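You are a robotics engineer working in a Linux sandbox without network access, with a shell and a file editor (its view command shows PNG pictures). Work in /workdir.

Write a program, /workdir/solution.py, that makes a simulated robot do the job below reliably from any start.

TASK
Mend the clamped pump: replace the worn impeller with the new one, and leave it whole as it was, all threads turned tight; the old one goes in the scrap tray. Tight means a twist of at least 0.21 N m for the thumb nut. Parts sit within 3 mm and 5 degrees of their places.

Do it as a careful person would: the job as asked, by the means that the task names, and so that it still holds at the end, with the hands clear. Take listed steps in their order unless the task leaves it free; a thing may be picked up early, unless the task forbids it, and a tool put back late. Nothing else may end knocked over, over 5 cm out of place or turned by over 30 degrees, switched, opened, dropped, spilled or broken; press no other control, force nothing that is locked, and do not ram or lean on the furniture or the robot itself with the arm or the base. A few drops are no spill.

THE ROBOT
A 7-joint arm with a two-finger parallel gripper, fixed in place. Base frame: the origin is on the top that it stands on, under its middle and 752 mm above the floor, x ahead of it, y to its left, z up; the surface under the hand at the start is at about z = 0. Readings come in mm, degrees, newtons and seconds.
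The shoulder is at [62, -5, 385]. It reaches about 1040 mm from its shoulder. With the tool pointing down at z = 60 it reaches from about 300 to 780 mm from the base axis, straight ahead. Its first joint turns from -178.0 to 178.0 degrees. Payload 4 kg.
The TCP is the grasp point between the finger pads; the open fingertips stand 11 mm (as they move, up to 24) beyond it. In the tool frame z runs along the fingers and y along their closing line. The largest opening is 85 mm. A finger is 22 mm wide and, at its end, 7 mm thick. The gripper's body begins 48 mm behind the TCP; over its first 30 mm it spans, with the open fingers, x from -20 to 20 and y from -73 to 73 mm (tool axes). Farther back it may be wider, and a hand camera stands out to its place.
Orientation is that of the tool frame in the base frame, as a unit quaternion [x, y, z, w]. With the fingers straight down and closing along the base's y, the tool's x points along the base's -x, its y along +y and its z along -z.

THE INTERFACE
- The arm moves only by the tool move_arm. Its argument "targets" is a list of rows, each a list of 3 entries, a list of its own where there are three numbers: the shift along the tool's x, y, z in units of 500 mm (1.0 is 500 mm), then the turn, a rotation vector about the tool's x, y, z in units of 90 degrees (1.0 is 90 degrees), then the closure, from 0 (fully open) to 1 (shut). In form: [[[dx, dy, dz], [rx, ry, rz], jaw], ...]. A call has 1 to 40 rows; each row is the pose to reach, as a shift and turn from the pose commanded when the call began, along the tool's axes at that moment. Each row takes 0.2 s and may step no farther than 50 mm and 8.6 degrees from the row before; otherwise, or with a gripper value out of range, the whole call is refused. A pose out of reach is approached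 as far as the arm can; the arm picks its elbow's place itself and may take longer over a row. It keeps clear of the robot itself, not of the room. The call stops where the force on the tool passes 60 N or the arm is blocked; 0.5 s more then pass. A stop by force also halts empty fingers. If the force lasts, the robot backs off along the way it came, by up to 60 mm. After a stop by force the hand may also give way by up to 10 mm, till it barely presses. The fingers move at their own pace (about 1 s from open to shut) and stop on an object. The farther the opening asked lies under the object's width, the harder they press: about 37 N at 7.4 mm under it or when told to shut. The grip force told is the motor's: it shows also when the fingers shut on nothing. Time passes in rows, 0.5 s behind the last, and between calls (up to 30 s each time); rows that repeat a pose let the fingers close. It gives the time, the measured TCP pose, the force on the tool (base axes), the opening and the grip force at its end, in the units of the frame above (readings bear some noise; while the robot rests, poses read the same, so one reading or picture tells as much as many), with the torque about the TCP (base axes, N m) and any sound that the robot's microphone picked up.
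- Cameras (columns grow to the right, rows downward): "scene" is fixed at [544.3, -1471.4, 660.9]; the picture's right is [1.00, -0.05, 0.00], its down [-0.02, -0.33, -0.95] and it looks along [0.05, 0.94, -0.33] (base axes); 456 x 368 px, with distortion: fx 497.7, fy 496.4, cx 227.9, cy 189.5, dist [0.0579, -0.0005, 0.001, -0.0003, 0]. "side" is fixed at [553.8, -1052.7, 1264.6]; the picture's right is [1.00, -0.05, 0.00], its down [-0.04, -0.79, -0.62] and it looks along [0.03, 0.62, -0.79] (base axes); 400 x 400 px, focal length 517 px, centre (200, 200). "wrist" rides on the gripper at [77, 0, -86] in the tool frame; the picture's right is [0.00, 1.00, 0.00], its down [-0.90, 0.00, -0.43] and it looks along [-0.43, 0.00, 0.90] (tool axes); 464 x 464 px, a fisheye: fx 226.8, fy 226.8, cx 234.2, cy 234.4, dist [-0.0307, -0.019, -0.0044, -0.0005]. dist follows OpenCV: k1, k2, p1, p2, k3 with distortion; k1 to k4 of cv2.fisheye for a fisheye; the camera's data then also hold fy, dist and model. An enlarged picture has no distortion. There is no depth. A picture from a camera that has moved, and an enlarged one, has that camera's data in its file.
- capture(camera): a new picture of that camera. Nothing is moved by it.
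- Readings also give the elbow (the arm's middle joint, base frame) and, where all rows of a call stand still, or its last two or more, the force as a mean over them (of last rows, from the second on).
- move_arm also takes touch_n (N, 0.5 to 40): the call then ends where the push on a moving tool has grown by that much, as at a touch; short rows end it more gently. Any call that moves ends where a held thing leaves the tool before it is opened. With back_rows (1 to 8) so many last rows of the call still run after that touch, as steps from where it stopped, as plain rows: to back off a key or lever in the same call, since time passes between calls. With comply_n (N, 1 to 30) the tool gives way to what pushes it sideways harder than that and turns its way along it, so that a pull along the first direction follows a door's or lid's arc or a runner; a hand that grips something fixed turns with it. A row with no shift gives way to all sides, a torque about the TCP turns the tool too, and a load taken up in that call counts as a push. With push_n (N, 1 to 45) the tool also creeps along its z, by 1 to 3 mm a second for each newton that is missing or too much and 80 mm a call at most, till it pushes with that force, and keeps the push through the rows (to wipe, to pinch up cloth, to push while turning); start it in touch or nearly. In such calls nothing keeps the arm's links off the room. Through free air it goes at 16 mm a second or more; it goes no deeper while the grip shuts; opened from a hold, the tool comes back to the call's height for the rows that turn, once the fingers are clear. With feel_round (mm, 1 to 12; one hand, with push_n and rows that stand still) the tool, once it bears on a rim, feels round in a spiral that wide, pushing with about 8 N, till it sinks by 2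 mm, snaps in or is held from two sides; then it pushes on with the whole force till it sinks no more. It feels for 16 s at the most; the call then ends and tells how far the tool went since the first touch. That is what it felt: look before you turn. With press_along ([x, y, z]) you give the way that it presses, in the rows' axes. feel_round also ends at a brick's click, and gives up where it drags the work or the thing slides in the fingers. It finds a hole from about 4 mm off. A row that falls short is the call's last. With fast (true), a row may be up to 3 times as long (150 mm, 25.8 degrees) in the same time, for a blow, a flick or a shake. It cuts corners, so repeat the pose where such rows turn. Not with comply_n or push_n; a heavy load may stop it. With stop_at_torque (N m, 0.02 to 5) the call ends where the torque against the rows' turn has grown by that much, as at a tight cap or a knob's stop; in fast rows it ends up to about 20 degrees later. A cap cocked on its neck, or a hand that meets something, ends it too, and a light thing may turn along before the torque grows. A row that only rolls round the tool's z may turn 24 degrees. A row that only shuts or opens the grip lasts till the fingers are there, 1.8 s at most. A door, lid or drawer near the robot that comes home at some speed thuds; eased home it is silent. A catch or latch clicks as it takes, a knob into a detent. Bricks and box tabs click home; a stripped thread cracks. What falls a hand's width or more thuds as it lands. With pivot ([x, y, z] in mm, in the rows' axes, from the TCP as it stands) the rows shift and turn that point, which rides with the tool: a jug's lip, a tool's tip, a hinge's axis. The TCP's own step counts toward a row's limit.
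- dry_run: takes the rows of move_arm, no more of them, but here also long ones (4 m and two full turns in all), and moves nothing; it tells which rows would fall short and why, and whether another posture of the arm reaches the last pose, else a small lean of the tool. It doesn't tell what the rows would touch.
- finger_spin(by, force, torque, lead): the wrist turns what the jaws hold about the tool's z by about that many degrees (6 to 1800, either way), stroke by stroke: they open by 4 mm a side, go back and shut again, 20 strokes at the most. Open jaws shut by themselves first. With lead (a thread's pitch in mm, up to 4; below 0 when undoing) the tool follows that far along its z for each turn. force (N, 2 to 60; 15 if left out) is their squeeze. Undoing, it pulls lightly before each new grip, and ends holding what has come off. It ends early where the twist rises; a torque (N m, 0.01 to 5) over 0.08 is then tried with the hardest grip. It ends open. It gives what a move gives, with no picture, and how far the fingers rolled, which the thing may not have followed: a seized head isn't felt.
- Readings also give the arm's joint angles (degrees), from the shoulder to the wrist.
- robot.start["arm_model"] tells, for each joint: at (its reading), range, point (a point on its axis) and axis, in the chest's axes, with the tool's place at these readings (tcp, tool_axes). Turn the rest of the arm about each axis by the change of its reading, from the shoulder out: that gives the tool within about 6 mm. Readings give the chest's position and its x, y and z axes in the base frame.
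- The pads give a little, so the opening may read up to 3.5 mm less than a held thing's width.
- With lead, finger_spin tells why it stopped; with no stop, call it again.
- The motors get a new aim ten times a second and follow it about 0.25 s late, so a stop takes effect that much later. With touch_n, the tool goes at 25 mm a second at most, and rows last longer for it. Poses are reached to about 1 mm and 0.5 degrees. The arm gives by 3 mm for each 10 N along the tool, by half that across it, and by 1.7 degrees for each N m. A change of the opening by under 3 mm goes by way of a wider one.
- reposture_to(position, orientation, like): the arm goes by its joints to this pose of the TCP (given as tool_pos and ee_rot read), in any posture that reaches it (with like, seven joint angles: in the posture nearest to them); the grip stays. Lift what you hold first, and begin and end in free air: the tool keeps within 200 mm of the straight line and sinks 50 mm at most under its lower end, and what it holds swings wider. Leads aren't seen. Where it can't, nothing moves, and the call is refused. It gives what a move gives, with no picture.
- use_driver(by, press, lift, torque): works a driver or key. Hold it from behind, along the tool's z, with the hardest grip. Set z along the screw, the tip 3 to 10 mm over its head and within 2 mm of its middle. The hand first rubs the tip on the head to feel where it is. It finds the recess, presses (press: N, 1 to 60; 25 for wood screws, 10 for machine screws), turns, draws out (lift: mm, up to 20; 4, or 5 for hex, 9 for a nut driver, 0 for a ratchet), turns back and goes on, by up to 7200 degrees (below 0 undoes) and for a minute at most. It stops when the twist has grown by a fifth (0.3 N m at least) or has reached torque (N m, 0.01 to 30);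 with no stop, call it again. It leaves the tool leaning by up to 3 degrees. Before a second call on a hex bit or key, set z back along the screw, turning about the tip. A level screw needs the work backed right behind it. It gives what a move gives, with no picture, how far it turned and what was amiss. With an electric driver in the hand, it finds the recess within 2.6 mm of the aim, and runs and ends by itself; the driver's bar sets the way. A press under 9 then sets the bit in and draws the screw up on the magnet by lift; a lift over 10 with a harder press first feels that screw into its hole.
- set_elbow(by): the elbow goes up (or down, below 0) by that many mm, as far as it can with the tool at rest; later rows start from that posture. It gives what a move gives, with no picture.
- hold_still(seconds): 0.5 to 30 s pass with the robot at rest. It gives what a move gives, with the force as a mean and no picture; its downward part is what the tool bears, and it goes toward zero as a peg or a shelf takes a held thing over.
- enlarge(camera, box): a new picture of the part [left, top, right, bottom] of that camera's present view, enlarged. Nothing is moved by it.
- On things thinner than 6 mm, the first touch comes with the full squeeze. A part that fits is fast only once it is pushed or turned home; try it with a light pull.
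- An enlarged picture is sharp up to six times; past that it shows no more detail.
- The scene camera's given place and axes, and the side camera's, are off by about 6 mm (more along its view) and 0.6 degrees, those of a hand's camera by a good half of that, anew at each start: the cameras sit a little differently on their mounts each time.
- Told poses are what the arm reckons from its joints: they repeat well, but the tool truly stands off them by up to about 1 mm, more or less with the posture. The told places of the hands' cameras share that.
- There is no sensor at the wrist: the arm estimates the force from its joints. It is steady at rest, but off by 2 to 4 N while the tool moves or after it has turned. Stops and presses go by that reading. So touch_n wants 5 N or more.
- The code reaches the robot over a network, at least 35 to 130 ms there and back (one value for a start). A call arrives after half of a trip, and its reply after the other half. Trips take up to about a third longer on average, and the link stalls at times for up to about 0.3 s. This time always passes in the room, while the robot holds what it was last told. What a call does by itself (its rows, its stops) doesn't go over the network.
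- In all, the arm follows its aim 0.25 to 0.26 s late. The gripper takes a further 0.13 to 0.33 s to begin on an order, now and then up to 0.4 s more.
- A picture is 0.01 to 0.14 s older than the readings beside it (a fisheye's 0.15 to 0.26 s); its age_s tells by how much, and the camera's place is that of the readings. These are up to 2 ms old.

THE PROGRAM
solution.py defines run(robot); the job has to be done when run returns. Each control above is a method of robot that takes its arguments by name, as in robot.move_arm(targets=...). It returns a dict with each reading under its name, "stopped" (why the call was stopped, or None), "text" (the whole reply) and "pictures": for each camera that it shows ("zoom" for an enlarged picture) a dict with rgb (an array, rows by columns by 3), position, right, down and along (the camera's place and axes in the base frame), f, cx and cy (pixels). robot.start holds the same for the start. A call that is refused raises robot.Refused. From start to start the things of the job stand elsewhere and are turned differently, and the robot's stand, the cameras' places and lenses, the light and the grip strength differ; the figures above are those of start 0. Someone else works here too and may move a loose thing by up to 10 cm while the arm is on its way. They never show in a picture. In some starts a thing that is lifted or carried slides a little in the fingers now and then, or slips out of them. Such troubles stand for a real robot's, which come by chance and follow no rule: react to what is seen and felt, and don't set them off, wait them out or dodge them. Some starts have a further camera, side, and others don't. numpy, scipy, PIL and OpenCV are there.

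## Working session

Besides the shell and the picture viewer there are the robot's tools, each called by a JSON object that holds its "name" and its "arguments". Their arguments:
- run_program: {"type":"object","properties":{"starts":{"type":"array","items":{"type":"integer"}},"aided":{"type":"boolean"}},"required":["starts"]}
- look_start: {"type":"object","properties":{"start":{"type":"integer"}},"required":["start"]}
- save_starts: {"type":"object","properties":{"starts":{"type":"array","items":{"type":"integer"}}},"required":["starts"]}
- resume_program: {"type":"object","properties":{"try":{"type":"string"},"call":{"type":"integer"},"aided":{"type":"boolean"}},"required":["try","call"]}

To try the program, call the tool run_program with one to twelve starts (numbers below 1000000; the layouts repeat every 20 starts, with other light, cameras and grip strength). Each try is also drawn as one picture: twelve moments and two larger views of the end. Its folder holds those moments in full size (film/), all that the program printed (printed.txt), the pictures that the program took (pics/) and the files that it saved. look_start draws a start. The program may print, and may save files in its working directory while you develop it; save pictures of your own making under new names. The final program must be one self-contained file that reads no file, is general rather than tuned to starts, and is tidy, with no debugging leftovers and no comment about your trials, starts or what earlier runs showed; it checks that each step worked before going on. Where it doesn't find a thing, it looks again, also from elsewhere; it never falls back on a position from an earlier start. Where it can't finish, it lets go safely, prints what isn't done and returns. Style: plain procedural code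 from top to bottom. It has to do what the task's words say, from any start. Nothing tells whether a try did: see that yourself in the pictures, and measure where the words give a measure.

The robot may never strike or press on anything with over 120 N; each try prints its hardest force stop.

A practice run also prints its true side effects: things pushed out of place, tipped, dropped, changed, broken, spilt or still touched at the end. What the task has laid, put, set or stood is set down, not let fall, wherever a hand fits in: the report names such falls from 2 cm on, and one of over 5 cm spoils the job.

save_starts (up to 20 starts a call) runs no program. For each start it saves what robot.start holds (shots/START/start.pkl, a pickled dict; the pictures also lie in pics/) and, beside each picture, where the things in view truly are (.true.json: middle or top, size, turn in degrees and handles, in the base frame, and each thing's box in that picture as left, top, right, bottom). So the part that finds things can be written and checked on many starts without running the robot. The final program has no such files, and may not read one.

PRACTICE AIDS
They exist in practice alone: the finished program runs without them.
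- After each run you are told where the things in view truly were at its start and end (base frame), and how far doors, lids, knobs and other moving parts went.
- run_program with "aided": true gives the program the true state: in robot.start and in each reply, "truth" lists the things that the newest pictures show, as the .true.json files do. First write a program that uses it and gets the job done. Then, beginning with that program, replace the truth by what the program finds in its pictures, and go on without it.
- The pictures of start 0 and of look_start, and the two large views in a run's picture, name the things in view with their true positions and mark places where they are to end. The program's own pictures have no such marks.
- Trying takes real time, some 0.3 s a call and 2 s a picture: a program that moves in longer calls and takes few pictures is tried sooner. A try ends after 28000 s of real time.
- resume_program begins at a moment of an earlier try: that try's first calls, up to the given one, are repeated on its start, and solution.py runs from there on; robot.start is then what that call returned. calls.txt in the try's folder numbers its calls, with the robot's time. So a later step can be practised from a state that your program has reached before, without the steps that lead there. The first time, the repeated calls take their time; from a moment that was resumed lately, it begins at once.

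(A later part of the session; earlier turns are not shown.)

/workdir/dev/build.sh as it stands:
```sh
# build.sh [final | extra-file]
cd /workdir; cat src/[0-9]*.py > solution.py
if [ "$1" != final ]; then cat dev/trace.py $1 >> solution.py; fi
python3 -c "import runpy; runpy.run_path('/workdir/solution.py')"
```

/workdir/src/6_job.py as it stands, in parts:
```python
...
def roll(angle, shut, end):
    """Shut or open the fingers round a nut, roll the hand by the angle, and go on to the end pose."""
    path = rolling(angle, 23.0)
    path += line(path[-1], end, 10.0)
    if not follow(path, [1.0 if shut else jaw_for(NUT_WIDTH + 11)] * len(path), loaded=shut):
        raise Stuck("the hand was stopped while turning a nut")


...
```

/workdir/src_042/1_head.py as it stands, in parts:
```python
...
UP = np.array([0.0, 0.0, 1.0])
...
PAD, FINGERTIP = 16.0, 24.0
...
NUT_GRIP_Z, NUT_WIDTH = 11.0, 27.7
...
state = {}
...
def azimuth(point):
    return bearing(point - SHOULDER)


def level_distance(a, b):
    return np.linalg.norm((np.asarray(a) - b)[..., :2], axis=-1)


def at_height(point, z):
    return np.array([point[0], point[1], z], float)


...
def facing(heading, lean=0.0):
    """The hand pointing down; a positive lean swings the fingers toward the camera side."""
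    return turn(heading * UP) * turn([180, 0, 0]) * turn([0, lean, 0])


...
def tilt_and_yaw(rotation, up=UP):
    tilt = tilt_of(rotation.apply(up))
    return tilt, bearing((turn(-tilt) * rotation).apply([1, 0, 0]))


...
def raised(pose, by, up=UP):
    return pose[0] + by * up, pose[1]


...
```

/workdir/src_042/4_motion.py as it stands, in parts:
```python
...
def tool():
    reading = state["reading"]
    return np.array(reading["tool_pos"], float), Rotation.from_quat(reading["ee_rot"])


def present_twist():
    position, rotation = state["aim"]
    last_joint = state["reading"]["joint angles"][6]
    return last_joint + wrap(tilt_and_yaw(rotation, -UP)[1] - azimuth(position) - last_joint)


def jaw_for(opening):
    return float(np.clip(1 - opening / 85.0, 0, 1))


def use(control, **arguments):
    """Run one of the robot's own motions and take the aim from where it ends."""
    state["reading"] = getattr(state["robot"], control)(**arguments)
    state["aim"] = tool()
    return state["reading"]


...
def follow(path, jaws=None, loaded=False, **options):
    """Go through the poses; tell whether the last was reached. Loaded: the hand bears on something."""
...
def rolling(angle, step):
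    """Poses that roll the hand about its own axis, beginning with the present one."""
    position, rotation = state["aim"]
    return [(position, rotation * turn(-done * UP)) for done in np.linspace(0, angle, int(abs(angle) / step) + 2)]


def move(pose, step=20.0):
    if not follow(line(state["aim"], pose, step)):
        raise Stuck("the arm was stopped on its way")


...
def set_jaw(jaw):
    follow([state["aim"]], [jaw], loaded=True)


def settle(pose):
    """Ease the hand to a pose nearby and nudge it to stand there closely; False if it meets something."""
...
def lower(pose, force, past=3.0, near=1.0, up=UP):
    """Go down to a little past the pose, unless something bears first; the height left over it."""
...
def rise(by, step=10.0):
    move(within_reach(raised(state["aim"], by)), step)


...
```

{"name": "run_program", "arguments": {"starts": [5000,5001,5002,5003,5004,5005,5006,5007,5008,5009,5010,5011]}}

```text
start 5000: the program ran to its end; ended at 721 s after 319 calls; force stops 0; side effects: none; picture: runs/042_start5000/film.png
truly, at the start (base frame, mm): new impeller middle [691.0, -397.0, 12.0], turned 92.0 degrees; strainer cover middle [590.0, -216.0, 196.0], turned -45.0 degrees; thumb nut middle [552.0, -177.0, 212.0], turned -45.0 degrees; thumb nut middle [629.0, -254.0, 212.0], turned -45.0 degrees; scrap tray top [389.0, 35.0, 4.0], turned -45.0 degrees
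truly, at the end (base frame, mm): new impeller middle [591.0, -216.0, 184.0], turned 75.0 degrees; strainer cover middle [591.0, -216.0, 196.0], turned -45.0 degrees; thumb nut middle [552.0, -177.0, 212.0], turned -46.0 degrees; thumb nut middle [629.0, -254.0, 212.0], turned -36.0 degrees; worn impeller middle [389.0, 36.0, 16.0], turned -24.0 degrees; scrap tray top [389.0, 35.0, 4.0], turned -45.0 degrees; leaflet middle [973.0, -203.0, 133.0], turned -55.0 degrees
The pump is whole with its new impeller, and the worn one is in the scrap tray.

start 5001: the program ran to its end; ended at 738 s after 342 calls; force stops 0; side effects: none; picture: runs/042_start5001/film.png
truly, at the start (base frame, mm): new impeller middle [676.0, -303.0, 12.0], turned -18.0 degrees; strainer cover middle [484.0, -180.0, 196.0], turned -45.0 degrees; thumb nut middle [446.0, -142.0, 212.0], turned -45.0 degrees; thumb nut middle [523.0, -219.0, 212.0], turned -45.0 degrees; scrap tray top [283.0, 71.0, 4.0], turned -45.0 degrees
truly, at the end (base frame, mm): new impeller middle [485.0, -181.0, 184.0], turned 15.0 degrees; strainer cover middle [484.0, -181.0, 196.0], turned -45.0 degrees; thumb nut middle [446.0, -142.0, 212.0], turned -40.0 degrees; thumb nut middle [523.0, -219.0, 212.0], turned -29.0 degrees; worn impeller middle [304.0, 63.0, 16.0], turned 0.0 degrees; scrap tray top [283.0, 71.0, 4.0], turned -45.0 degrees
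The pump is whole with its new impeller, and the worn one is in the scrap tray.

start 5002: the program ran to its end; ended at 756 s after 359 calls; force stops 0; side effects: none; picture: runs/042_start5002/film.png
truly, at the start (base frame, mm): new impeller middle [432.0, -34.0, 12.0], turned -69.0 degrees; strainer cover middle [491.0, 117.0, 196.0], turned -135.0 degrees; thumb nut middle [530.0, 155.0, 212.0], turned -135.0 degrees; thumb nut middle [453.0, 78.0, 212.0], turned -135.0 degrees; scrap tray top [742.0, 318.0, 4.0], turned -135.0 degrees
truly, at the end (base frame, mm): new impeller middle [492.0, 117.0, 184.0], turned -135.0 degrees; strainer cover middle [492.0, 116.0, 196.0], turned -135.0 degrees; thumb nut middle [530.0, 155.0, 212.0], turned -117.0 degrees; thumb nut middle [453.0, 78.0, 212.0], turned -126.0 degrees; worn impeller middle [721.0, 311.0, 16.0], turned -139.0 degrees; scrap tray top [742.0, 318.0, 4.0], turned -135.0 degrees; leaflet middle [512.0, -184.0, 133.0], turned -131.0 degrees
Mishap: the new impeller slipped out of the fingers.
Mishap: the new impeller slipped out of the fingers.
The pump is whole with its new impeller, and the worn one is in the scrap tray.

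start 5003: the program ran to its end; ended at 779 s after 333 calls; force stops 0; side effects: none; picture: runs/042_start5003/film.png
truly, at the start (base frame, mm): new impeller middle [237.0, -763.0, 12.0], turned -156.0 degrees; strainer cover middle [265.0, -570.0, 196.0], turned -90.0 degrees; thumb nut middle [265.0, -516.0, 212.0], turned -90.0 degrees; thumb nut middle [265.0, -624.0, 212.0], turned -90.0 degrees; scrap tray top [300.0, -250.0, 4.0], turned -90.0 degrees
truly, at the end (base frame, mm): new impeller middle [265.0, -570.0, 184.0], turned -150.0 degrees; strainer cover middle [265.0, -570.0, 196.0], turned -90.0 degrees; thumb nut middle [265.0, -516.0, 212.0], turned -86.0 degrees; thumb nut middle [265.0, -624.0, 212.0], turned -70.0 degrees; worn impeller middle [302.0, -250.0, 16.0], turned -61.0 degrees; scrap tray top [300.0, -250.0, 4.0], turned -90.0 degrees; leaflet middle [585.0, -745.0, 133.0], turned -93.0 degrees
The pump is whole with its new impeller, and the worn one is in the scrap tray.

start 5004: the program ran to its end; ended at 739 s after 332 calls; force stops 0; side effects: none; picture: runs/042_start5004/film.png
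truly, at the start (base frame, mm): new impeller middle [697.0, -375.0, 12.0], turned 171.0 degrees; strainer cover middle [590.0, -216.0, 196.0], turned -45.0 degrees; thumb nut middle [552.0, -177.0, 212.0], turned -45.0 degrees; thumb nut middle [629.0, -254.0, 212.0], turned -45.0 degrees; scrap tray top [389.0, 35.0, 4.0], turned -45.0 degrees; scrap tray middle [389.0, 35.0, 18.0], turned -45.0 degrees
truly, at the end (base frame, mm): new impeller middle [591.0, -216.0, 184.0], turned -165.0 degrees; strainer cover middle [591.0, -216.0, 196.0], turned -45.0 degrees; thumb nut middle [552.0, -177.0, 212.0], turned -41.0 degrees; thumb nut middle [629.0, -254.0, 212.0], turned -25.0 degrees; worn impeller middle [390.0, 36.0, 16.0], turned -24.0 degrees; scrap tray top [389.0, 35.0, 4.0], turned -45.0 degrees
The pump is whole with its new impeller, and the worn one is in the scrap tray.

start 5005: the program ran to its end; ended at 708 s after 314 calls; force stops 0; side effects: none; picture: runs/042_start5005/film.png
truly, at the start (base frame, mm): new impeller middle [458.0, 626.0, 12.0], turned -4.0 degrees; strainer cover middle [286.0, 520.0, 196.0], turned 45.0 degrees; thumb nut middle [248.0, 482.0, 212.0], turned 45.0 degrees; thumb nut middle [324.0, 558.0, 212.0], turned 45.0 degrees; scrap tray top [228.0, 385.0, 4.0], turned 147.0 degrees
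truly, at the end (base frame, mm): new impeller middle [286.0, 520.0, 184.0], turned -15.0 degrees; strainer cover middle [286.0, 520.0, 196.0], turned 45.0 degrees; thumb nut middle [248.0, 482.0, 212.0], turned 50.0 degrees; thumb nut middle [324.0, 558.0, 212.0], turned 64.0 degrees; worn impeller middle [239.0, 367.0, 16.0], turned 19.0 degrees; scrap tray top [228.0, 385.0, 4.0], turned 147.0 degrees; scrap tray middle [228.0, 385.0, 18.0], turned 147.0 degrees; leaflet middle [334.0, 884.0, 133.0], turned 53.0 degrees
The pump is whole with its new impeller, and the worn one is in the scrap tray.

start 5006: the program ran to its end; ended at 748 s after 345 calls; force stops 0; side effects: none; picture: runs/042_start5006/film.png
truly, at the start (base frame, mm): new impeller middle [642.0, -247.0, 12.0], turned 30.0 degrees; strainer cover middle [484.0, -180.0, 196.0], turned -45.0 degrees; thumb nut middle [446.0, -142.0, 212.0], turned -45.0 degrees; thumb nut middle [523.0, -219.0, 212.0], turned -45.0 degrees; scrap tray top [283.0, 71.0, 4.0], turned -45.0 degrees
truly, at the end (base frame, mm): new impeller middle [485.0, -180.0, 184.0], turned 15.0 degrees; strainer cover middle [485.0, -180.0, 196.0], turned -45.0 degrees; thumb nut middle [446.0, -142.0, 212.0], turned -35.0 degrees; thumb nut middle [523.0, -219.0, 212.0], turned -17.0 degrees; worn impeller middle [305.0, 63.0, 16.0], turned -2.0 degrees; scrap tray top [283.0, 71.0, 4.0], turned -45.0 degrees
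Mishap: the second nut slipped out of the fingers.
The pump is whole with its new impeller, and the worn one is in the scrap tray.

start 5007: the program ran to its end; ended at 771 s after 373 calls; force stops 0; side effects: none; picture: runs/042_start5007/film.png
truly, at the start (base frame, mm): new impeller middle [624.0, 282.0, 12.0], turned -107.0 degrees; strainer cover middle [470.0, 265.0, 196.0], turned 0.0 degrees; thumb nut middle [416.0, 265.0, 212.0], turned 0.0 degrees; thumb nut middle [524.0, 265.0, 212.0], turned 0.0 degrees; scrap tray top [150.0, 300.0, 4.0], turned 0.0 degrees
truly, at the end (base frame, mm): new impeller middle [470.0, 265.0, 184.0], turned -121.0 degrees; strainer cover middle [471.0, 265.0, 196.0], turned 0.0 degrees; thumb nut middle [416.0, 265.0, 212.0], turned 13.0 degrees; thumb nut middle [524.0, 265.0, 212.0], turned 10.0 degrees; worn impeller middle [150.0, 301.0, 16.0], turned 44.0 degrees; scrap tray top [150.0, 300.0, 4.0], turned 0.0 degrees; leaflet middle [767.0, 503.0, 133.0], turned -4.0 degrees
Mishap: the new impeller slipped out of the fingers.
Mishap: the new impeller slipped out of the fingers.
The pump is whole with its new impeller, and the worn one is in the scrap tray.

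start 5008: the program ran to its end; ended at 724 s after 318 calls; force stops 0; side effects: none; picture: runs/042_start5008/film.png
truly, at the start (base frame, mm): new impeller middle [692.0, 277.0, 12.0], turned 51.0 degrees; strainer cover middle [470.0, 265.0, 196.0], turned 0.0 degrees; thumb nut middle [416.0, 265.0, 212.0], turned 0.0 degrees; thumb nut middle [524.0, 265.0, 212.0], turned 0.0 degrees; scrap tray top [150.0, 300.0, 4.0], turned 0.0 degrees
truly, at the end (base frame, mm): new impeller middle [470.0, 265.0, 184.0], turned 60.0 degrees; strainer cover middle [471.0, 265.0, 196.0], turned 0.0 degrees; thumb nut middle [416.0, 265.0, 212.0], turned 17.0 degrees; thumb nut middle [524.0, 265.0, 212.0], turned 5.0 degrees; worn impeller middle [151.0, 301.0, 16.0], turned 43.0 degrees; scrap tray top [150.0, 300.0, 4.0], turned 0.0 degrees
The pump is whole with its new impeller, and the worn one is in the scrap tray.

start 5009: the program ran to its end; ended at 788 s after 381 calls; force stops 0; side effects: none; picture: runs/042_start5009/film.png
truly, at the start (base frame, mm): new impeller middle [600.0, 222.0, 12.0], turned -12.0 degrees; strainer cover middle [470.0, 215.0, 196.0], turned 0.0 degrees; thumb nut middle [416.0, 215.0, 212.0], turned 0.0 degrees; thumb nut middle [524.0, 215.0, 212.0], turned 0.0 degrees; scrap tray top [150.0, 250.0, 4.0], turned 0.0 degrees
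truly, at the end (base frame, mm): new impeller middle [470.0, 215.0, 184.0], turned -60.0 degrees; strainer cover middle [470.0, 215.0, 196.0], turned 0.0 degrees; thumb nut middle [416.0, 215.0, 212.0], turned 18.0 degrees; thumb nut middle [524.0, 215.0, 212.0], turned 22.0 degrees; worn impeller middle [172.0, 260.0, 16.0], turned 37.0 degrees; scrap tray top [150.0, 250.0, 4.0], turned 0.0 degrees; leaflet middle [802.0, 415.0, 133.0], turned -3.0 degrees
Mishap: the second nut slipped out of the fingers.
Mishap: the new impeller slipped out of the fingers.
Mishap: the new impeller slipped out of the fingers.
The pump is whole with its new impeller, and the worn one is in the scrap tray.

start 5010: the program ran to its end; ended at 735 s after 345 calls; force stops 0; side effects: none; picture: runs/042_start5010/film.png
truly, at the start (base frame, mm): new impeller middle [325.0, 287.0, 12.0], turned 137.0 degrees; strainer cover middle [265.0, 430.0, 196.0], turned -90.0 degrees; thumb nut middle [265.0, 484.0, 212.0], turned -90.0 degrees; thumb nut middle [265.0, 376.0, 212.0], turned -90.0 degrees; scrap tray top [300.0, 750.0, 4.0], turned -90.0 degrees
truly, at the end (base frame, mm): new impeller middle [265.0, 430.0, 184.0], turned 150.0 degrees; strainer cover middle [265.0, 431.0, 196.0], turned -90.0 degrees; thumb nut middle [265.0, 484.0, 212.0], turned -65.0 degrees; thumb nut middle [265.0, 376.0, 212.0], turned -82.0 degrees; worn impeller middle [289.0, 731.0, 16.0], turned -91.0 degrees; scrap tray top [300.0, 750.0, 4.0], turned -90.0 degrees
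Mishap: the first nut slipped out of the fingers.
The pump is whole with its new impeller, and the worn one is in the scrap tray.

start 5011: the program ran to its end; ended at 734 s after 336 calls; force stops 0; side effects: none; picture: runs/042_start5011/film.png
truly, at the start (base frame, mm): new impeller middle [0.0, -421.0, 12.0], turned -98.0 degrees; strainer cover middle [117.0, -491.0, 196.0], turned 135.0 degrees; thumb nut middle [155.0, -530.0, 212.0], turned 135.0 degrees; thumb nut middle [79.0, -453.0, 212.0], turned 135.0 degrees; scrap tray top [318.0, -742.0, 4.0], turned 135.0 degrees
truly, at the end (base frame, mm): new impeller middle [117.0, -492.0, 184.0], turned -105.0 degrees; strainer cover middle [117.0, -492.0, 196.0], turned 135.0 degrees; thumb nut middle [155.0, -530.0, 212.0], turned 134.0 degrees; thumb nut middle [79.0, -453.0, 212.0], turned 154.0 degrees; worn impeller middle [311.0, -721.0, 16.0], turned 139.0 degrees; scrap tray top [318.0, -742.0, 4.0], turned 135.0 degrees; leaflet middle [-231.0, -426.0, 133.0], turned 134.0 degrees
The pump is whole with its new impeller, and the worn one is in the scrap tray.
```

```bash
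cd /workdir; tail -32 runs/042_start5006/calls.txt | cut -c1-260; ls runs/042_start5006 runs/042_start5006/film; for d in runs/042_*; do echo $d $(grep -ci "torque" $d/calls.txt); done
```

```text
314 655.1 s move_arm
315 659.6 s move_arm
316 664.0 s move_arm
317 668.5 s move_arm
318 672.8 s move_arm
319 677.5 s move_arm
320 681.9 s move_arm
321 686.6 s move_arm
322 690.9 s move_arm
323 695.6 s move_arm
324 700.8 s move_arm
325 705.1 s move_arm
326 709.5 s move_arm
327 714.0 s move_arm
328 718.2 s move_arm
329 719.6 s move_arm
330 724.2 s move_arm
331 726.2 s move_arm
332 730.9 s move_arm
333 732.3 s move_arm
334 733.4 s move_arm
335 735.4 s move_arm
336 737.5 s move_arm
337 738.7 s move_arm
338 739.8 s move_arm
339 741.8 s move_arm
340 743.2 s move_arm
341 744.7 s move_arm
342 745.5 s move_arm
343 745.6 s enlarge
344 746.5 s move_arm
345 748.1 s move_arm
runs/042_start5006:
calls.txt
film
film.png
pics
printed.txt
solution.py

runs/042_start5006/film:
00_0s.png
01_27s.png
02_64s.png
03_95s.png
04_126s.png
05_165s.png
06_242s.png
07_303s.png
08_378s.png
09_470s.png
10_655s.png
11_748s.png
runs/042_start5000 0
runs/042_start5001 0
runs/042_start5002 0
runs/042_start5003 0
runs/042_start5004 0
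runs/042_start5005 0
runs/042_start5006 0
runs/042_start5007 0
runs/042_start5008 0
runs/042_start5009 0
runs/042_start5010 0
runs/042_start5011 0
```

View /workdir/runs/042_start5009/film.png

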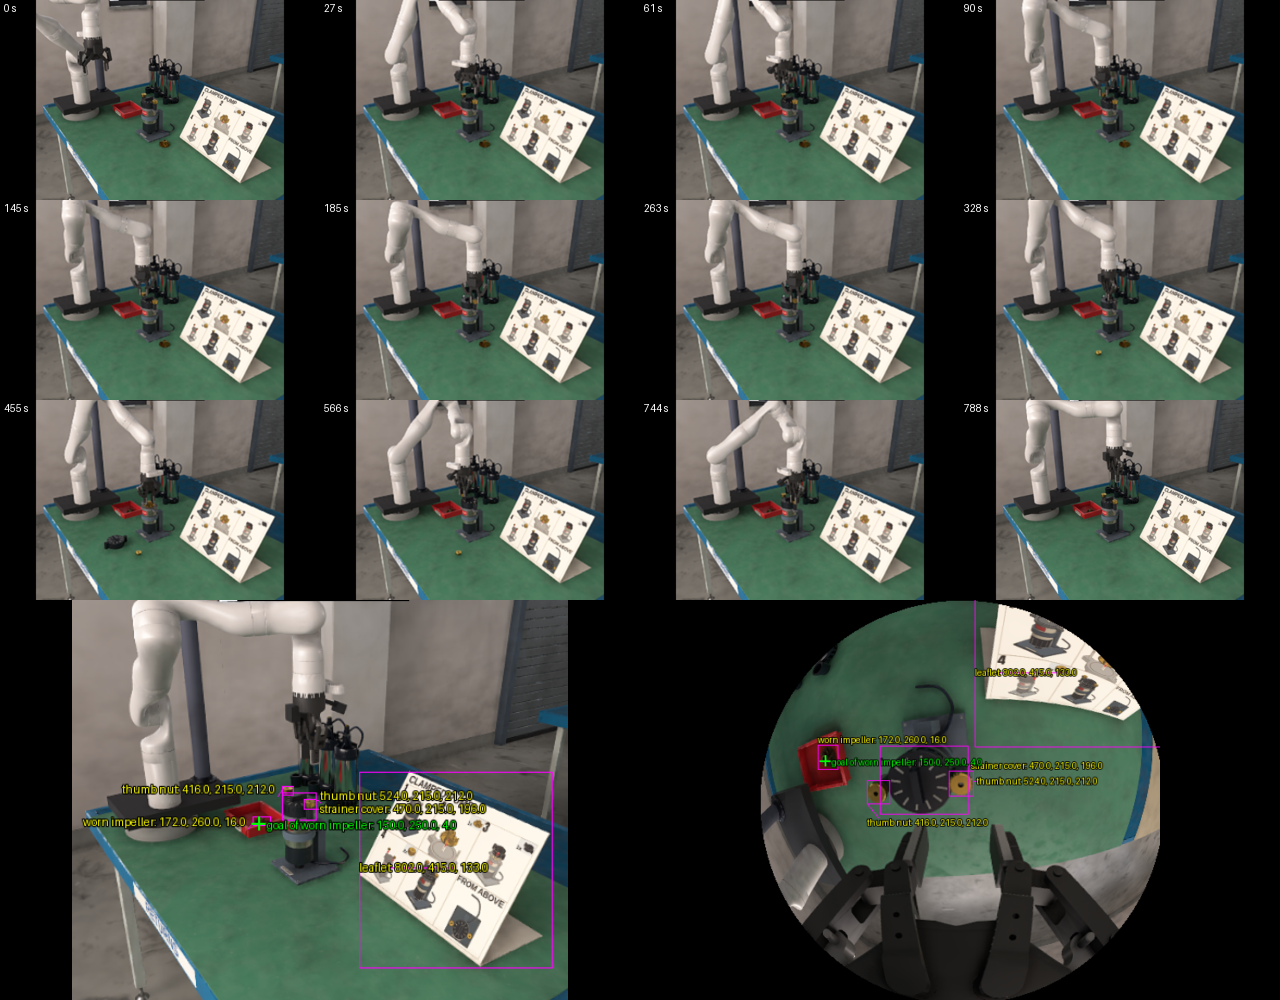

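```bash
cd /workdir; cat dev/res_tq.py; tail -8 runs/042_start5010/calls.txt; cp solution.py /tmp/final_solution.py
```

```text
def run(robot):
    _resume(robot, STATE, CALL)
    import contextlib
    out=[]
    name=NAME
    def yaw():
        state['robot'].capture(camera='wrist')
        return [t['yaw'] for t in _T['truth'] if 'nut' in t['name'] and level_distance(t['centre'],stud(name))<5][0]
    def tz(): return state['reading']['wrist_torque'][2]
    def hold(s=1):
        state['reading']=state['robot'].hold_still(seconds=s); return tz()
    def probe(ang):
        set_jaw(1.0)
        follow(rolling(-ang, 8.0), loaded=True)
        c=tz(); c2=hold(); c3=hold()
        set_jaw(jaw_for(36))
        e=np.mean([tz(),hold(.5),hold(.5)])
        return f"{yaw():.0f}({c-e:.2f},{c2-e:.2f},{c3-e:.2f})"
    with open('log.txt', 'w', buffering=1) as f, contextlib.redirect_stdout(f):
        roll(STROKE, False, nut_hand(name, 204, STROKE / 2))
        roll(-160, True, nut_hand(name, 204, STROKE / 2-160))
        for k in range(3):
            roll(STROKE / 2 - present_twist(), False, nut_hand(name, 204, STROKE / 2))
            out.append(' '.join(probe(a) for a in [7]*11+[20,20,40]))
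            set_jaw(1.0)
            follow(rolling(55, 8.0), loaded=True)
            set_jaw(jaw_for(36))
            out.append(f'back {yaw()}')
    print('\n'.join(out))
338 727.7 s move_arm
339 729.7 s move_arm
340 730.8 s move_arm
341 732.2 s move_arm
342 732.9 s move_arm
343 732.9 s enlarge
344 733.8 s move_arm
345 735.4 s move_arm
```

```bash
cd /workdir; cat > dev/res_end.py <<'EOF'
def run(robot):
    state.update(robot=robot, reading=robot.start, jaw=jaw_for(44), held=None, places={}, felt=[])
    state['aim'] = tool()
    def nut():
        t = robot.capture(camera='wrist')['truth']
        return min([x for x in t if 'nut' in x['name']], key=lambda x: level_distance(x['centre'], tool()[0]))
    def hold():
        return robot.hold_still(seconds=1)['wrist_torque'][2]
    n = nut()
    hand = at_height(n['centre'], 204 + NUT_GRIP_Z + PAD), facing(tilt_and_yaw(tool()[1], -UP)[1])
    move(raised(hand, 30)); settle(raised(hand, 18)); lower(hand, 10, past=0)
    follow(rolling(-8, 8.0)); zero = hold()
    print('before', n['yaw'], 'zero', zero)
    set_jaw(1.0)
    out = []
    for _ in range(10):
        follow(rolling(-1.0, 8.0), loaded=True)
        out.append(f"{hold() - zero:.2f}Nm/yaw {nut()['yaw']}")
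    print(' | '.join(out))
    set_jaw(jaw_for(44)); print('open', hold()); rise(80)
EOF
bash dev/build.sh dev/res_end.py
```

```text
(no output)
```

{"name": "resume_program", "arguments": {"try": "042_start5006", "call": 345, "aided": true}}

```text
start 5006: the program ran to its end; ended at 793 s after 44 calls; force stops 0; side effects: none; picture: runs/043_start5006/film.png
truly, at the start (base frame, mm): new impeller middle [642.0, -247.0, 12.0], turned 30.0 degrees; strainer cover middle [484.0, -180.0, 196.0], turned -45.0 degrees; thumb nut middle [446.0, -142.0, 212.0], turned -45.0 degrees; thumb nut middle [523.0, -219.0, 212.0], turned -45.0 degrees; scrap tray top [283.0, 71.0, 4.0], turned -45.0 degrees
truly, at the end (base frame, mm): new impeller middle [485.0, -180.0, 184.0], turned 15.0 degrees; strainer cover middle [485.0, -180.0, 196.0], turned -45.0 degrees; thumb nut middle [446.0, -142.0, 212.0], turned -35.0 degrees; thumb nut middle [523.0, -219.0, 212.0], turned -18.0 degrees; worn impeller middle [305.0, 63.0, 16.0], turned -2.0 degrees; scrap tray top [283.0, 71.0, 4.0], turned -45.0 degrees; leaflet middle [898.0, -210.0, 133.0], turned -57.0 degrees
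before -17.0 zero -0.03
-0.04Nm/yaw -17.0 | 0.18Nm/yaw -18.0 | 0.18Nm/yaw -18.0 | -0.23Nm/yaw -18.0 | -0.02Nm/yaw -18.0 | 0.16Nm/yaw -18.0 | 0.12Nm/yaw -18.0 | 0.03Nm/yaw -18.0 | 0.13Nm/yaw -18.0 | -0.04Nm/yaw -18.0
open 0.03
```

{"name": "resume_program", "arguments": {"try": "042_start5010", "call": 345, "aided": true}}

```text
start 5010: the program ran to its end; ended at 776 s after 41 calls; force stops 0; side effects: none; picture: runs/044_start5010/film.png
truly, at the start (base frame, mm): new impeller middle [325.0, 287.0, 12.0], turned 137.0 degrees; strainer cover middle [265.0, 430.0, 196.0], turned -90.0 degrees; thumb nut middle [265.0, 484.0, 212.0], turned -90.0 degrees; thumb nut middle [265.0, 376.0, 212.0], turned -90.0 degrees; scrap tray top [300.0, 750.0, 4.0], turned -90.0 degrees
truly, at the end (base frame, mm): new impeller middle [265.0, 430.0, 184.0], turned 150.0 degrees; strainer cover middle [265.0, 431.0, 196.0], turned -90.0 degrees; thumb nut middle [265.0, 484.0, 212.0], turned -65.0 degrees; thumb nut middle [265.0, 376.0, 212.0], turned -83.0 degrees; worn impeller middle [289.0, 731.0, 16.0], turned -91.0 degrees; scrap tray top [300.0, 750.0, 4.0], turned -90.0 degrees
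before -82.0 zero -0.12
0.28Nm/yaw -82.0 | 0.04Nm/yaw -82.0 | 0.12Nm/yaw -82.0 | -0.12Nm/yaw -82.0 | 0.07Nm/yaw -82.0 | 0.27Nm/yaw -82.0 | -0.07Nm/yaw -82.0 | 0.39Nm/yaw -82.0 | 0.14Nm/yaw -83.0 | 0.12Nm/yaw -83.0
open 0.04
```

```bash
cd /workdir; cat > dev/res_end.py <<'EOF'
def run(robot):
    state.update(robot=robot, reading=robot.start, jaw=jaw_for(44), held=None, places={}, felt=[])
    state['aim'] = tool()
    def nuts():
        t = robot.capture(camera='wrist')['truth']
        return sorted([x for x in t if 'nut' in x['name']], key=lambda x: level_distance(x['centre'], tool()[0]))
    def hold():
        return np.mean([robot.hold_still(seconds=0.5)['wrist_torque'][2] for _ in range(5)])
    for n in nuts():
        hand = at_height(n['centre'], 204 + NUT_GRIP_Z + PAD), facing(azimuth(np.array(n['centre'])) + 60)
        follow(rolling(60 - present_twist(), 20.0))
        move(raised(hand, 60)); move(raised(hand, 30)); settle(raised(hand, 18)); lower(hand, 10, past=0)
        out = []
        for _ in range(6):
            set_jaw(1.0)
            follow(rolling(-20.0, 8.0), loaded=True)
            shut = hold(); set_jaw(jaw_for(40))
            out.append(shut - hold())
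        print('nut', n['centre'], 'yaw', n['yaw'], '->', nuts()[0]['yaw'], np.round(out, 2), 'mean', round(np.mean(out), 2))
        rise(80)
EOF
bash dev/build.sh dev/res_end.py
```

```text
(no output)
```

{"name": "resume_program", "arguments": {"try": "042_start5006", "call": 345, "aided": true}}

```text
start 5006: the program ran to its end; ended at 953 s after 175 calls; force stops 0; side effects: none; picture: runs/045_start5006/film.png
truly, at the start (base frame, mm): new impeller middle [642.0, -247.0, 12.0], turned 30.0 degrees; strainer cover middle [484.0, -180.0, 196.0], turned -45.0 degrees; thumb nut middle [446.0, -142.0, 212.0], turned -45.0 degrees; thumb nut middle [523.0, -219.0, 212.0], turned -45.0 degrees; scrap tray top [283.0, 71.0, 4.0], turned -45.0 degrees
truly, at the end (base frame, mm): strainer cover middle [485.0, -180.0, 196.0], turned -45.0 degrees; thumb nut middle [446.0, -142.0, 212.0], turned -38.0 degrees; thumb nut middle [523.0, -219.0, 212.0], turned -20.0 degrees; worn impeller middle [305.0, 63.0, 16.0], turned -2.0 degrees; scrap tray top [283.0, 71.0, 4.0], turned -45.0 degrees; scrap tray middle [283.0, 71.0, 18.0], turned -45.0 degrees
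nut [523.0, -219.0, 212.0] yaw -17.0 -> -20.0 [0.16 0.12 0.17 0.08 0.09 0.05] mean 0.11
nut [446.0, -142.0, 212.0] yaw -35.0 -> -38.0 [0.23 0.11 0.06 0.09 0.17 0.09] mean 0.13
```

{"name": "resume_program", "arguments": {"try": "042_start5010", "call": 345, "aided": true}}

```text
start 5010: the program ran to its end; ended at 939 s after 178 calls; force stops 0; side effects: none; picture: runs/046_start5010/film.png
truly, at the start (base frame, mm): new impeller middle [325.0, 287.0, 12.0], turned 137.0 degrees; strainer cover middle [265.0, 430.0, 196.0], turned -90.0 degrees; thumb nut middle [265.0, 484.0, 212.0], turned -90.0 degrees; thumb nut middle [265.0, 376.0, 212.0], turned -90.0 degrees; scrap tray top [300.0, 750.0, 4.0], turned -90.0 degrees
truly, at the end (base frame, mm): strainer cover middle [265.0, 431.0, 196.0], turned -90.0 degrees; thumb nut middle [265.0, 484.0, 212.0], turned -67.0 degrees; thumb nut middle [265.0, 376.0, 212.0], turned -82.0 degrees; worn impeller middle [289.0, 731.0, 16.0], turned -91.0 degrees; scrap tray top [300.0, 750.0, 4.0], turned -90.0 degrees; scrap tray middle [300.0, 750.0, 18.0], turned -90.0 degrees
nut [265.0, 376.0, 212.0] yaw -82.0 -> -83.0 [-0.14 -0.01 -0.04  0.06 -0.03 -0.08] mean -0.04
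nut [265.0, 484.0, 212.0] yaw -65.0 -> -67.0 [ 0.15  0.14  0.09 -0.04  0.11 -0.08] mean 0.06
```

```bash
cd /workdir; for d in runs/034_* runs/035_* runs/038_* runs/039_*; do echo $d; cut -c1-600 $d/printed.txt | tail -8; done; grep -A14 "> tighten" runs/041_start3001/log.txt | cut -c1-230
```

```text
runs/034_start57
free 0.04:3T(-0.17,0.03,-0.02,0.04) 0.07:3T(0.17,-0.03,0.02,0.02) 0.1:40(-0.09,0.06,-0.03,-0.09) 0.13:40(0.11,-0.1,-0.09,-0.1) 0.16:7T(-0.11,0.16,-0.13,-0.14) 0.2:40(0.13,-0.19,0.1,0.1) 0.25:40(-0.08,0.04,0.03,-0.03) 0.04:40(0.18,-0.29,-0.24,-0.33) 0.07:40(-0.05,-0.2,-0.11,-0.13) 0.1:7T(-0.24,0.29,0.22,0.15) 0.13:40(0.28,-0.04,0.05,0.11) 0.16:40(0.04,-0.14,-0.23,-0.33) 0.2:40(-0.12,-0.09,-0.03,-0.09) 0.25:40(0.19,-0.25,-0.28,-0.3)
tight 0.3:11T(-0.05,-0.04,0.18,-0.11) 0.35:12T(-0.13,-0.33,0.19,0.02) 0.4:12T(-0.09,-0.21,0.24,0.01) 0.45:12T(-0.08,-0.11,0.35,0.03) 0.5:40(0.0,0.13,0.02,-0.23) 0.6:40(0.18,0.14,-0.15,-0.38) 0.7:40(0.04,0.12,-0.15,-0.28) 0.3:12T(-0.18,-0.19,0.24,-0.1) 0.35:13T(0.23,-0.27,0.21,-0.18) 0.4:40(0.1,0.01,-0.11,-0.39) 0.45:40(-0.07,0.23,0.17,-0.02) 0.5:40(0.01,0.27,0.19,-0.06) 0.6:40(0.01,0.23,0.03,-0.18) 0.7:40(-0.02,0.31,0.15,-0.05)
runs/035_start57
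45(0.05,0.02,-0.00) 38(0.12,0.03,0.02) 31(0.02,-0.05,-0.04) 25(0.21,-0.01,0.03) 21(0.25,0.09,0.15) 16(0.31,0.20,0.08) 12(0.33,0.10,0.01) 12(0.28,0.14,0.08) 12(0.27,0.08,-0.01) 11(0.33,0.02,0.02) 11(0.34,0.29,0.24) 10(0.25,0.10,0.01) 10(0.35,0.28,0.07) 10(0.30,0.18,0.15)
back 47.0
40(0.08,0.05,0.03) 33(0.04,-0.04,0.01) 27(0.10,0.05,0.03) 22(0.21,0.22,-0.11) 21(0.20,0.09,-0.09) 17(0.39,0.20,0.23) 13(0.33,0.04,0.18) 13(0.20,0.08,0.12) 13(0.28,0.18,0.03) 12(0.24,0.04,0.26) 12(0.24,-0.08,0.05) 11(0.23,-0.02,0.15) 11(0.16,-0.06,-0.01) 10(0.26,0.08,0.00)
back 49.0
42(0.06,0.06,0.05) 35(0.03,0.03,-0.01) 29(0.22,0.01,0.08) 22(0.25,0.05,-0.14) 20(0.20,-0.10,-0.09) 17(0.24,-0.19,0.16) 14(0.45,0.25,-0.04) 13(0.23,0.11,0.08) 13(0.29,0.07,0.26) 12(0.29,0.02,0.03) 12(0.26,-0.02,0.07) 11(0.11,-0.06,0.10) 10(0.08,-0.11,-0.16) 10(0.29,0.18,0.08)
back 48.0
runs/038_start1023
   #416 repost0 t=873.5 ([44.3 -439.2 429.8] <d -92.3 t0.1,0.1>) F[-2.1 -0.6 0.7] Tz-0.23 g42.1/0 q[-90, 18, 2, 81, -1, 82, 1] ez785 
runs/039_start1023
> tighten (first nut) #253 t=533.2 real=656
   #254 move_a12 t=537.6 ([446.7 -143.5 230.4] <d 89.4 t-0.0,-0.2>) F[-1.1 0.8 -0.4] Tz-0.06 g38.3/0 q[-64, 52, -75, 107, 55, 68, 59] ez650 
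   #255 move_a1 t=539.0 ([446.3 -143.5 230.5] <d 89.4 t0.0,0.0>) F[-1.3 1.4 0.9] Tz-0.03 g27.5/43 q[-64, 52, -75, 106, 55, 68, 59] ez651 
   #256 move_a20 t=543.5 ([445.9 -141.3 230.0] <d -90.3 t0.5,-0.3>) F[-2.8 2.5 -1.1] Tz0.06 g27.5/42 q[-42, 30, -30, 108, 19, 47, -88] ez750 
   #257 move_a7 t=545.6 ([446.0 -143.1 229.2] <d -130.3 t0.0,0.0>) F[-0.5 2.8 -3.7] Tz0.22 g28.1/43 q[-34, 28, -19, 108, 12, 46, -122] ez756 
   #258 move_a12 t=550.3 ([446.0 -143.2 231.1] <d 89.5 t0.2,0.3>) F[-0.1 0.2 -0.6] Tz-0.12 g38.3/0 q[-65, 67, -93, 106, 67, 86, 48] ez556 
   #259 move_a1 t=551.6 ([446.4 -143.2 231.2] <d 89.5 t0.1,0.2>) F[0.8 -0.8 2.3] Tz-0.24 g28.1/43 q[-65, 67, -93, 106, 67, 86, 48] ez556 
   #260 move_a20 t=552.8 ([446.1 -143.7 231.0] <d 83.4 t0.1,0.1>) F[0.0 -3.8 -0.4] Tz-0.15 g27.5/42 q[-65, 66, -92, 106, 66, 85, 42] ez562 stopped in row 4: the torque grew by the amount asked; the commanded pose is now the measur
   #261 move_a7 t=554.9 ([446.0 -142.5 230.7] <d 44.0 t0.2,0.2>) F[-2.8 -0.3 0.5] Tz0.33 g27.5/43 q[-65, 61, -86, 106, 62, 79, 7] ez597 
   #262 move_a5 t=557.4 ([446.4 -142.9 230.8] <d 90.2 t-0.2,-0.1>) F[0.7 -0.8 -0.7] Tz0.03 g38.9/0 q[-64, 71, -97, 107, 70, 91, 46] ez531 
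   #263 move_a1 t=558.7 ([446.2 -143.2 231.0] <d 90.0 t-0.2,-0.1>) F[0.4 -1.1 0.7] Tz-0.05 g28.1/42 q[-64, 70, -97, 107, 70, 91, 46] ez531 
   #264 move_a20 t=559.9 ([446.1 -143.0 230.9] <d 83.8 t-0.2,-0.1>) F[-1.3 -0.6 -0.1] Tz-0.25 g27.5/43 q[-64, 69, -95, 107, 69, 89, 41] ez540 stopped in row 3: the torque grew by the amount asked; the commanded pose is now the mea
   #265 move_a7 t=561.8 ([445.5 -142.7 230.2] <d 44.8 t-0.4,0.1>) F[-3.6 -0.4 1.8] Tz0.22 g27.5/42 q[-65, 65, -90, 107, 66, 84, 4] ez571 
   #266 move_a1 t=563.0 ([446.4 -143.1 231.3] <d 44.7 t-0.4,0.1>) F[-1.0 0.1 1.9] Tz-0.05 g41.5/0 q[-65, 65, -90, 106, 66, 84, 4] ez571 
> confirm_seat (first nut ([446.4 -143.4 204.0] <u 0.0 t0.0,0.0>)) #266 t=563.0 real=695
--
> tighten (second nut) #307 t=674.8 real=822
   #308 move_a12 t=679.5 ([522.4 -220.3 231.0] <d 84.7 t0.2,-0.0>) F[-1.7 2.0 -1.3] Tz-0.11 g38.3/0 q[-58, 54, -64, 86, 50, 72, 72] ez635 
   #309 move_a1 t=680.9 ([522.4 -220.2 231.1] <d 84.6 t0.1,0.1>) F[-3.5 1.7 0.3] Tz-0.12 g27.5/43 q[-58, 54, -64, 86, 50, 72, 72] ez635 
   #310 move_a20 t=685.6 ([522.4 -218.5 230.7] <d -95.6 t0.2,-0.2>) F[0.5 1.0 -2.4] Tz0.05 g27.5/43 q[-38, 39, -20, 87, 15, 56, -82] ez713 
   #311 move_a7 t=688.3 ([522.0 -220.0 230.4] <d -135.2 t0.1,0.0>) F[0.5 1.1 -8.6] Tz0.2 g28.1/42 q[-32, 38, -10, 88, 8, 55, -116] ez718 
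   #312 move_a12 t=693.7 ([523.1 -219.6 231.7] <d 84.5 t0.3,0.2>) F[0.8 0.4 1.3] Tz0.08 g39.1/0 q[-61, 67, -84, 86, 66, 86, 62] ez555 
   #313 move_a1 t=695.0 ([522.8 -219.5 231.6] <d 84.5 t0.3,0.2>) F[0.9 0.3 0.2] Tz0.16 g28.1/43 q[-61, 67, -84, 86, 66, 86, 62] ez555 
   #314 move_a20 t=696.1 ([522.7 -219.9 231.5] <d 80.9 t0.3,-0.0>) F[-1.2 0.7 -0.2] Tz-0.25 g28.1/43 q[-62, 66, -83, 86, 65, 85, 59] ez561 stopped in row 3: the torque grew by the amount asked; the commanded pose is now the measur
   #315 move_a7 t=698.1 ([522.4 -219.2 231.0] <d 41.8 t0.3,-0.0>) F[-5.8 0.7 2.9] Tz0.15 g28.1/43 q[-61, 62, -77, 86, 61, 81, 22] ez586 
   #316 move_a4 t=700.2 ([522.5 -219.9 230.4] <d 85.1 t0.2,0.1>) F[-1.1 -0.7 0.7] Tz0.02 g38.3/0 q[-62, 68, -85, 86, 67, 87, 62] ez551 
   #317 move_a1 t=701.7 ([522.8 -219.8 230.6] <d 85.1 t-0.4,0.1>) F[-0.2 -0.3 -0.2] Tz-0.01 g27.5/43 q[-61, 67, -85, 86, 67, 87, 62] ez553 
   #318 move_a20 t=702.8 ([522.7 -219.6 229.7] <d 80.5 t-0.2,-0.1>) F[1.1 1.3 -0.1] Tz-0.29 g27.5/42 q[-61, 67, -84, 86, 67, 86, 57] ez554 stopped in row 3: the torque grew by the amount asked; the commanded pose is now the measur
   #319 move_a7 t=704.8 ([522.2 -219.2 229.2] <d 41.5 t-0.2,0.3>) F[-4.6 0.3 2.4] Tz0.24 g28.1/42 q[-61, 64, -79, 86, 63, 82, 21] ez576 
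   #320 move_a1 t=705.9 ([522.9 -220.3 230.5] <d 40.9 t-0.4,-0.3>) F[0.7 -0.7 2.0] Tz-0.09 g42.3/0 q[-61, 64, -79, 86, 63, 82, 20] ez578 
> confirm_seat (second nut ([522.6 -220.0 204.0] <u 0.0 t0.0,0.0>)) #320 t=705.9 real=867
```

```bash
cd /workdir; cat > dev/res_end.py <<'EOF'
def run(robot):
    state.update(robot=robot, reading=robot.start, jaw=jaw_for(44), held=None, places={}, felt=[])
    state['aim'] = tool()
    def nuts():
        t = robot.capture(camera='wrist')['truth']
        return sorted([x for x in t if 'nut' in x['name']], key=lambda x: level_distance(x['centre'], tool()[0]))
    def tz(): return state['reading']['wrist_torque'][2]
    def hold():
        return np.mean([robot.hold_still(seconds=0.5)['wrist_torque'][2] for _ in range(2)])
    def turn_by(a):
        set_jaw(1.0); follow(rolling(a, 8.0), loaded=True); shut = tz(); set_jaw(jaw_for(38))
        return shut - hold()
    for n in nuts():
        hand = at_height(n['centre'], 204 + NUT_GRIP_Z + PAD), facing(azimuth(np.array(n['centre'])) + 40)
        follow(rolling(40 - present_twist(), 20.0))
        move(raised(hand, 60)); move(raised(hand, 30)); settle(raised(hand, 18)); lower(hand, 10, past=0)
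        print('NUT', n['centre'], 'left by the program at yaw', n['yaw'])
        turn_by(50); out = [f"loosened {nuts()[0]['yaw']}"]
        for a in [7] * 10 + [20] * 3:
            t = turn_by(-a); out.append(f"{nuts()[0]['yaw']:.0f}:{t:.2f}")
        print(' '.join(out))
        for tq in (0.21, 0.25):
            roll(-present_twist(), False, (hand[0], facing(azimuth(hand[0]))))
            turn_by(50); y = nuts()[0]['yaw']
            r = use('finger_spin', by=120, torque=tq, lead=1.0)
            print(' finger_spin', tq, y, '->', nuts()[0]['yaw'], [l[:230] for l in r['text'].split('\n') if not l.startswith(('t:', 'tool_pos', 'ee_rot', 'ft_force', 'wrist_t', 'finger_gap', 'gripper_f', 'joint', 'chest', 'elbow', 'mean force'))])
            set_jaw(jaw_for(40))
        rise(80)
EOF
bash dev/build.sh dev/res_end.py
```

```text
(no output)
```

{"name": "resume_program", "arguments": {"try": "042_start5006", "call": 345, "aided": true}}

```text
start 5006: the program ran to its end; ended at 1037 s after 221 calls; force stops 0; side effects: none; picture: runs/047_start5006/film.png
truly, at the start (base frame, mm): new impeller middle [642.0, -247.0, 12.0], turned 30.0 degrees; strainer cover middle [484.0, -180.0, 196.0], turned -45.0 degrees; thumb nut middle [446.0, -142.0, 212.0], turned -45.0 degrees; thumb nut middle [523.0, -219.0, 212.0], turned -45.0 degrees; scrap tray top [283.0, 71.0, 4.0], turned -45.0 degrees
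truly, at the end (base frame, mm): strainer cover middle [485.0, -180.0, 196.0], turned -45.0 degrees; thumb nut middle [446.0, -142.0, 212.0], turned -24.0 degrees; thumb nut middle [523.0, -219.0, 212.0], turned -12.0 degrees; worn impeller middle [305.0, 63.0, 16.0], turned -2.0 degrees; scrap tray top [283.0, 71.0, 4.0], turned -45.0 degrees; scrap tray middle [283.0, 71.0, 18.0], turned -45.0 degrees
NUT [523.0, -219.0, 212.0] left by the program at yaw -17.0
loosened 2.0 -4:0.14 -8:0.24 -13:0.41 -16:0.40 -16:0.23 -16:0.27 -17:0.31 -17:0.21 -17:0.21 -17:0.23 -18:0.32 -18:0.40 -18:0.29
 finger_spin 0.21 20.0 -> -2.0 ['fingers rolled: 11.0', 'strokes: 2', 'stopped: the twist at the wrist rose to the torque asked for']
 finger_spin 0.25 48.0 -> -12.0 ['fingers rolled: 42.0', 'strokes: 2', 'stopped: the twist at the wrist rose to the torque asked for']
NUT [446.0, -142.0, 212.0] left by the program at yaw -35.0
loosened 5.0 -2:0.12 -9:0.11 -15:0.14 -20:0.15 -24:0.15 -29:0.41 -32:0.40 -32:0.28 -33:0.35 -33:0.36 -33:0.18 -34:0.35 -34:0.35
 finger_spin 0.21 9.0 -> -17.0 ['fingers rolled: 12.0', 'strokes: 2', 'stopped: the twist at the wrist rose to the torque asked for']
 finger_spin 0.25 33.0 -> -24.0 ['fingers rolled: 41.0', 'strokes: 2', 'stopped: the twist at the wrist rose to the torque asked for']
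```

{"name": "resume_program", "arguments": {"try": "042_start5010", "call": 345, "aided": true}}

```text
start 5010: the program ran to its end; ended at 1018 s after 230 calls; force stops 0; side effects: none; picture: runs/048_start5010/film.png
truly, at the start (base frame, mm): new impeller middle [325.0, 287.0, 12.0], turned 137.0 degrees; strainer cover middle [265.0, 430.0, 196.0], turned -90.0 degrees; thumb nut middle [265.0, 484.0, 212.0], turned -90.0 degrees; thumb nut middle [265.0, 376.0, 212.0], turned -90.0 degrees; scrap tray top [300.0, 750.0, 4.0], turned -90.0 degrees
truly, at the end (base frame, mm): strainer cover middle [265.0, 431.0, 196.0], turned -90.0 degrees; thumb nut middle [265.0, 484.0, 212.0], turned -56.0 degrees; thumb nut middle [265.0, 376.0, 212.0], turned -67.0 degrees; worn impeller middle [289.0, 731.0, 16.0], turned -91.0 degrees; scrap tray top [300.0, 750.0, 4.0], turned -90.0 degrees; scrap tray middle [300.0, 750.0, 18.0], turned -90.0 degrees
NUT [265.0, 376.0, 212.0] left by the program at yaw -82.0
loosened -33.0 -40:-0.01 -47:0.05 -54:0.14 -61:0.18 -66:0.30 -70:0.23 -75:0.43 -79:0.34 -79:0.24 -79:0.30 -80:0.15 -80:0.30 -80:0.31
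 finger_spin 0.21 -30.0 -> -62.0 ['fingers rolled: 21.0', 'strokes: 2', 'stopped: the twist at the wrist rose to the torque asked for']
 finger_spin 0.25 -12.0 -> -67.0 ['fingers rolled: 42.0', 'strokes: 2', 'stopped: the twist at the wrist rose to the torque asked for']
NUT [265.0, 484.0, 212.0] left by the program at yaw -65.0
loosened -27.0 -34:0.00 -41:0.06 -47:0.12 -52:0.27 -56:0.36 -61:0.46 -64:0.51 -64:0.22 -64:0.38 -64:0.38 -65:0.28 -65:0.24 -65:0.43
 finger_spin 0.21 -25.0 -> -47.0 ['fingers rolled: 11.0', 'strokes: 2', 'stopped: the twist at the wrist rose to the torque asked for']
 finger_spin 0.25 4.0 -> -56.0 ['fingers rolled: 41.0', 'strokes: 2', 'stopped: the twist at the wrist rose to the torque asked for']
```

```bash
cd /workdir; bash dev/build.sh final; md5sum solution.py /tmp/final_solution.py
```

```text
29717dab9efbff83efe49395ed8d6d4e  solution.py
29717dab9efbff83efe49395ed8d6d4e  /tmp/final_solution.py
```

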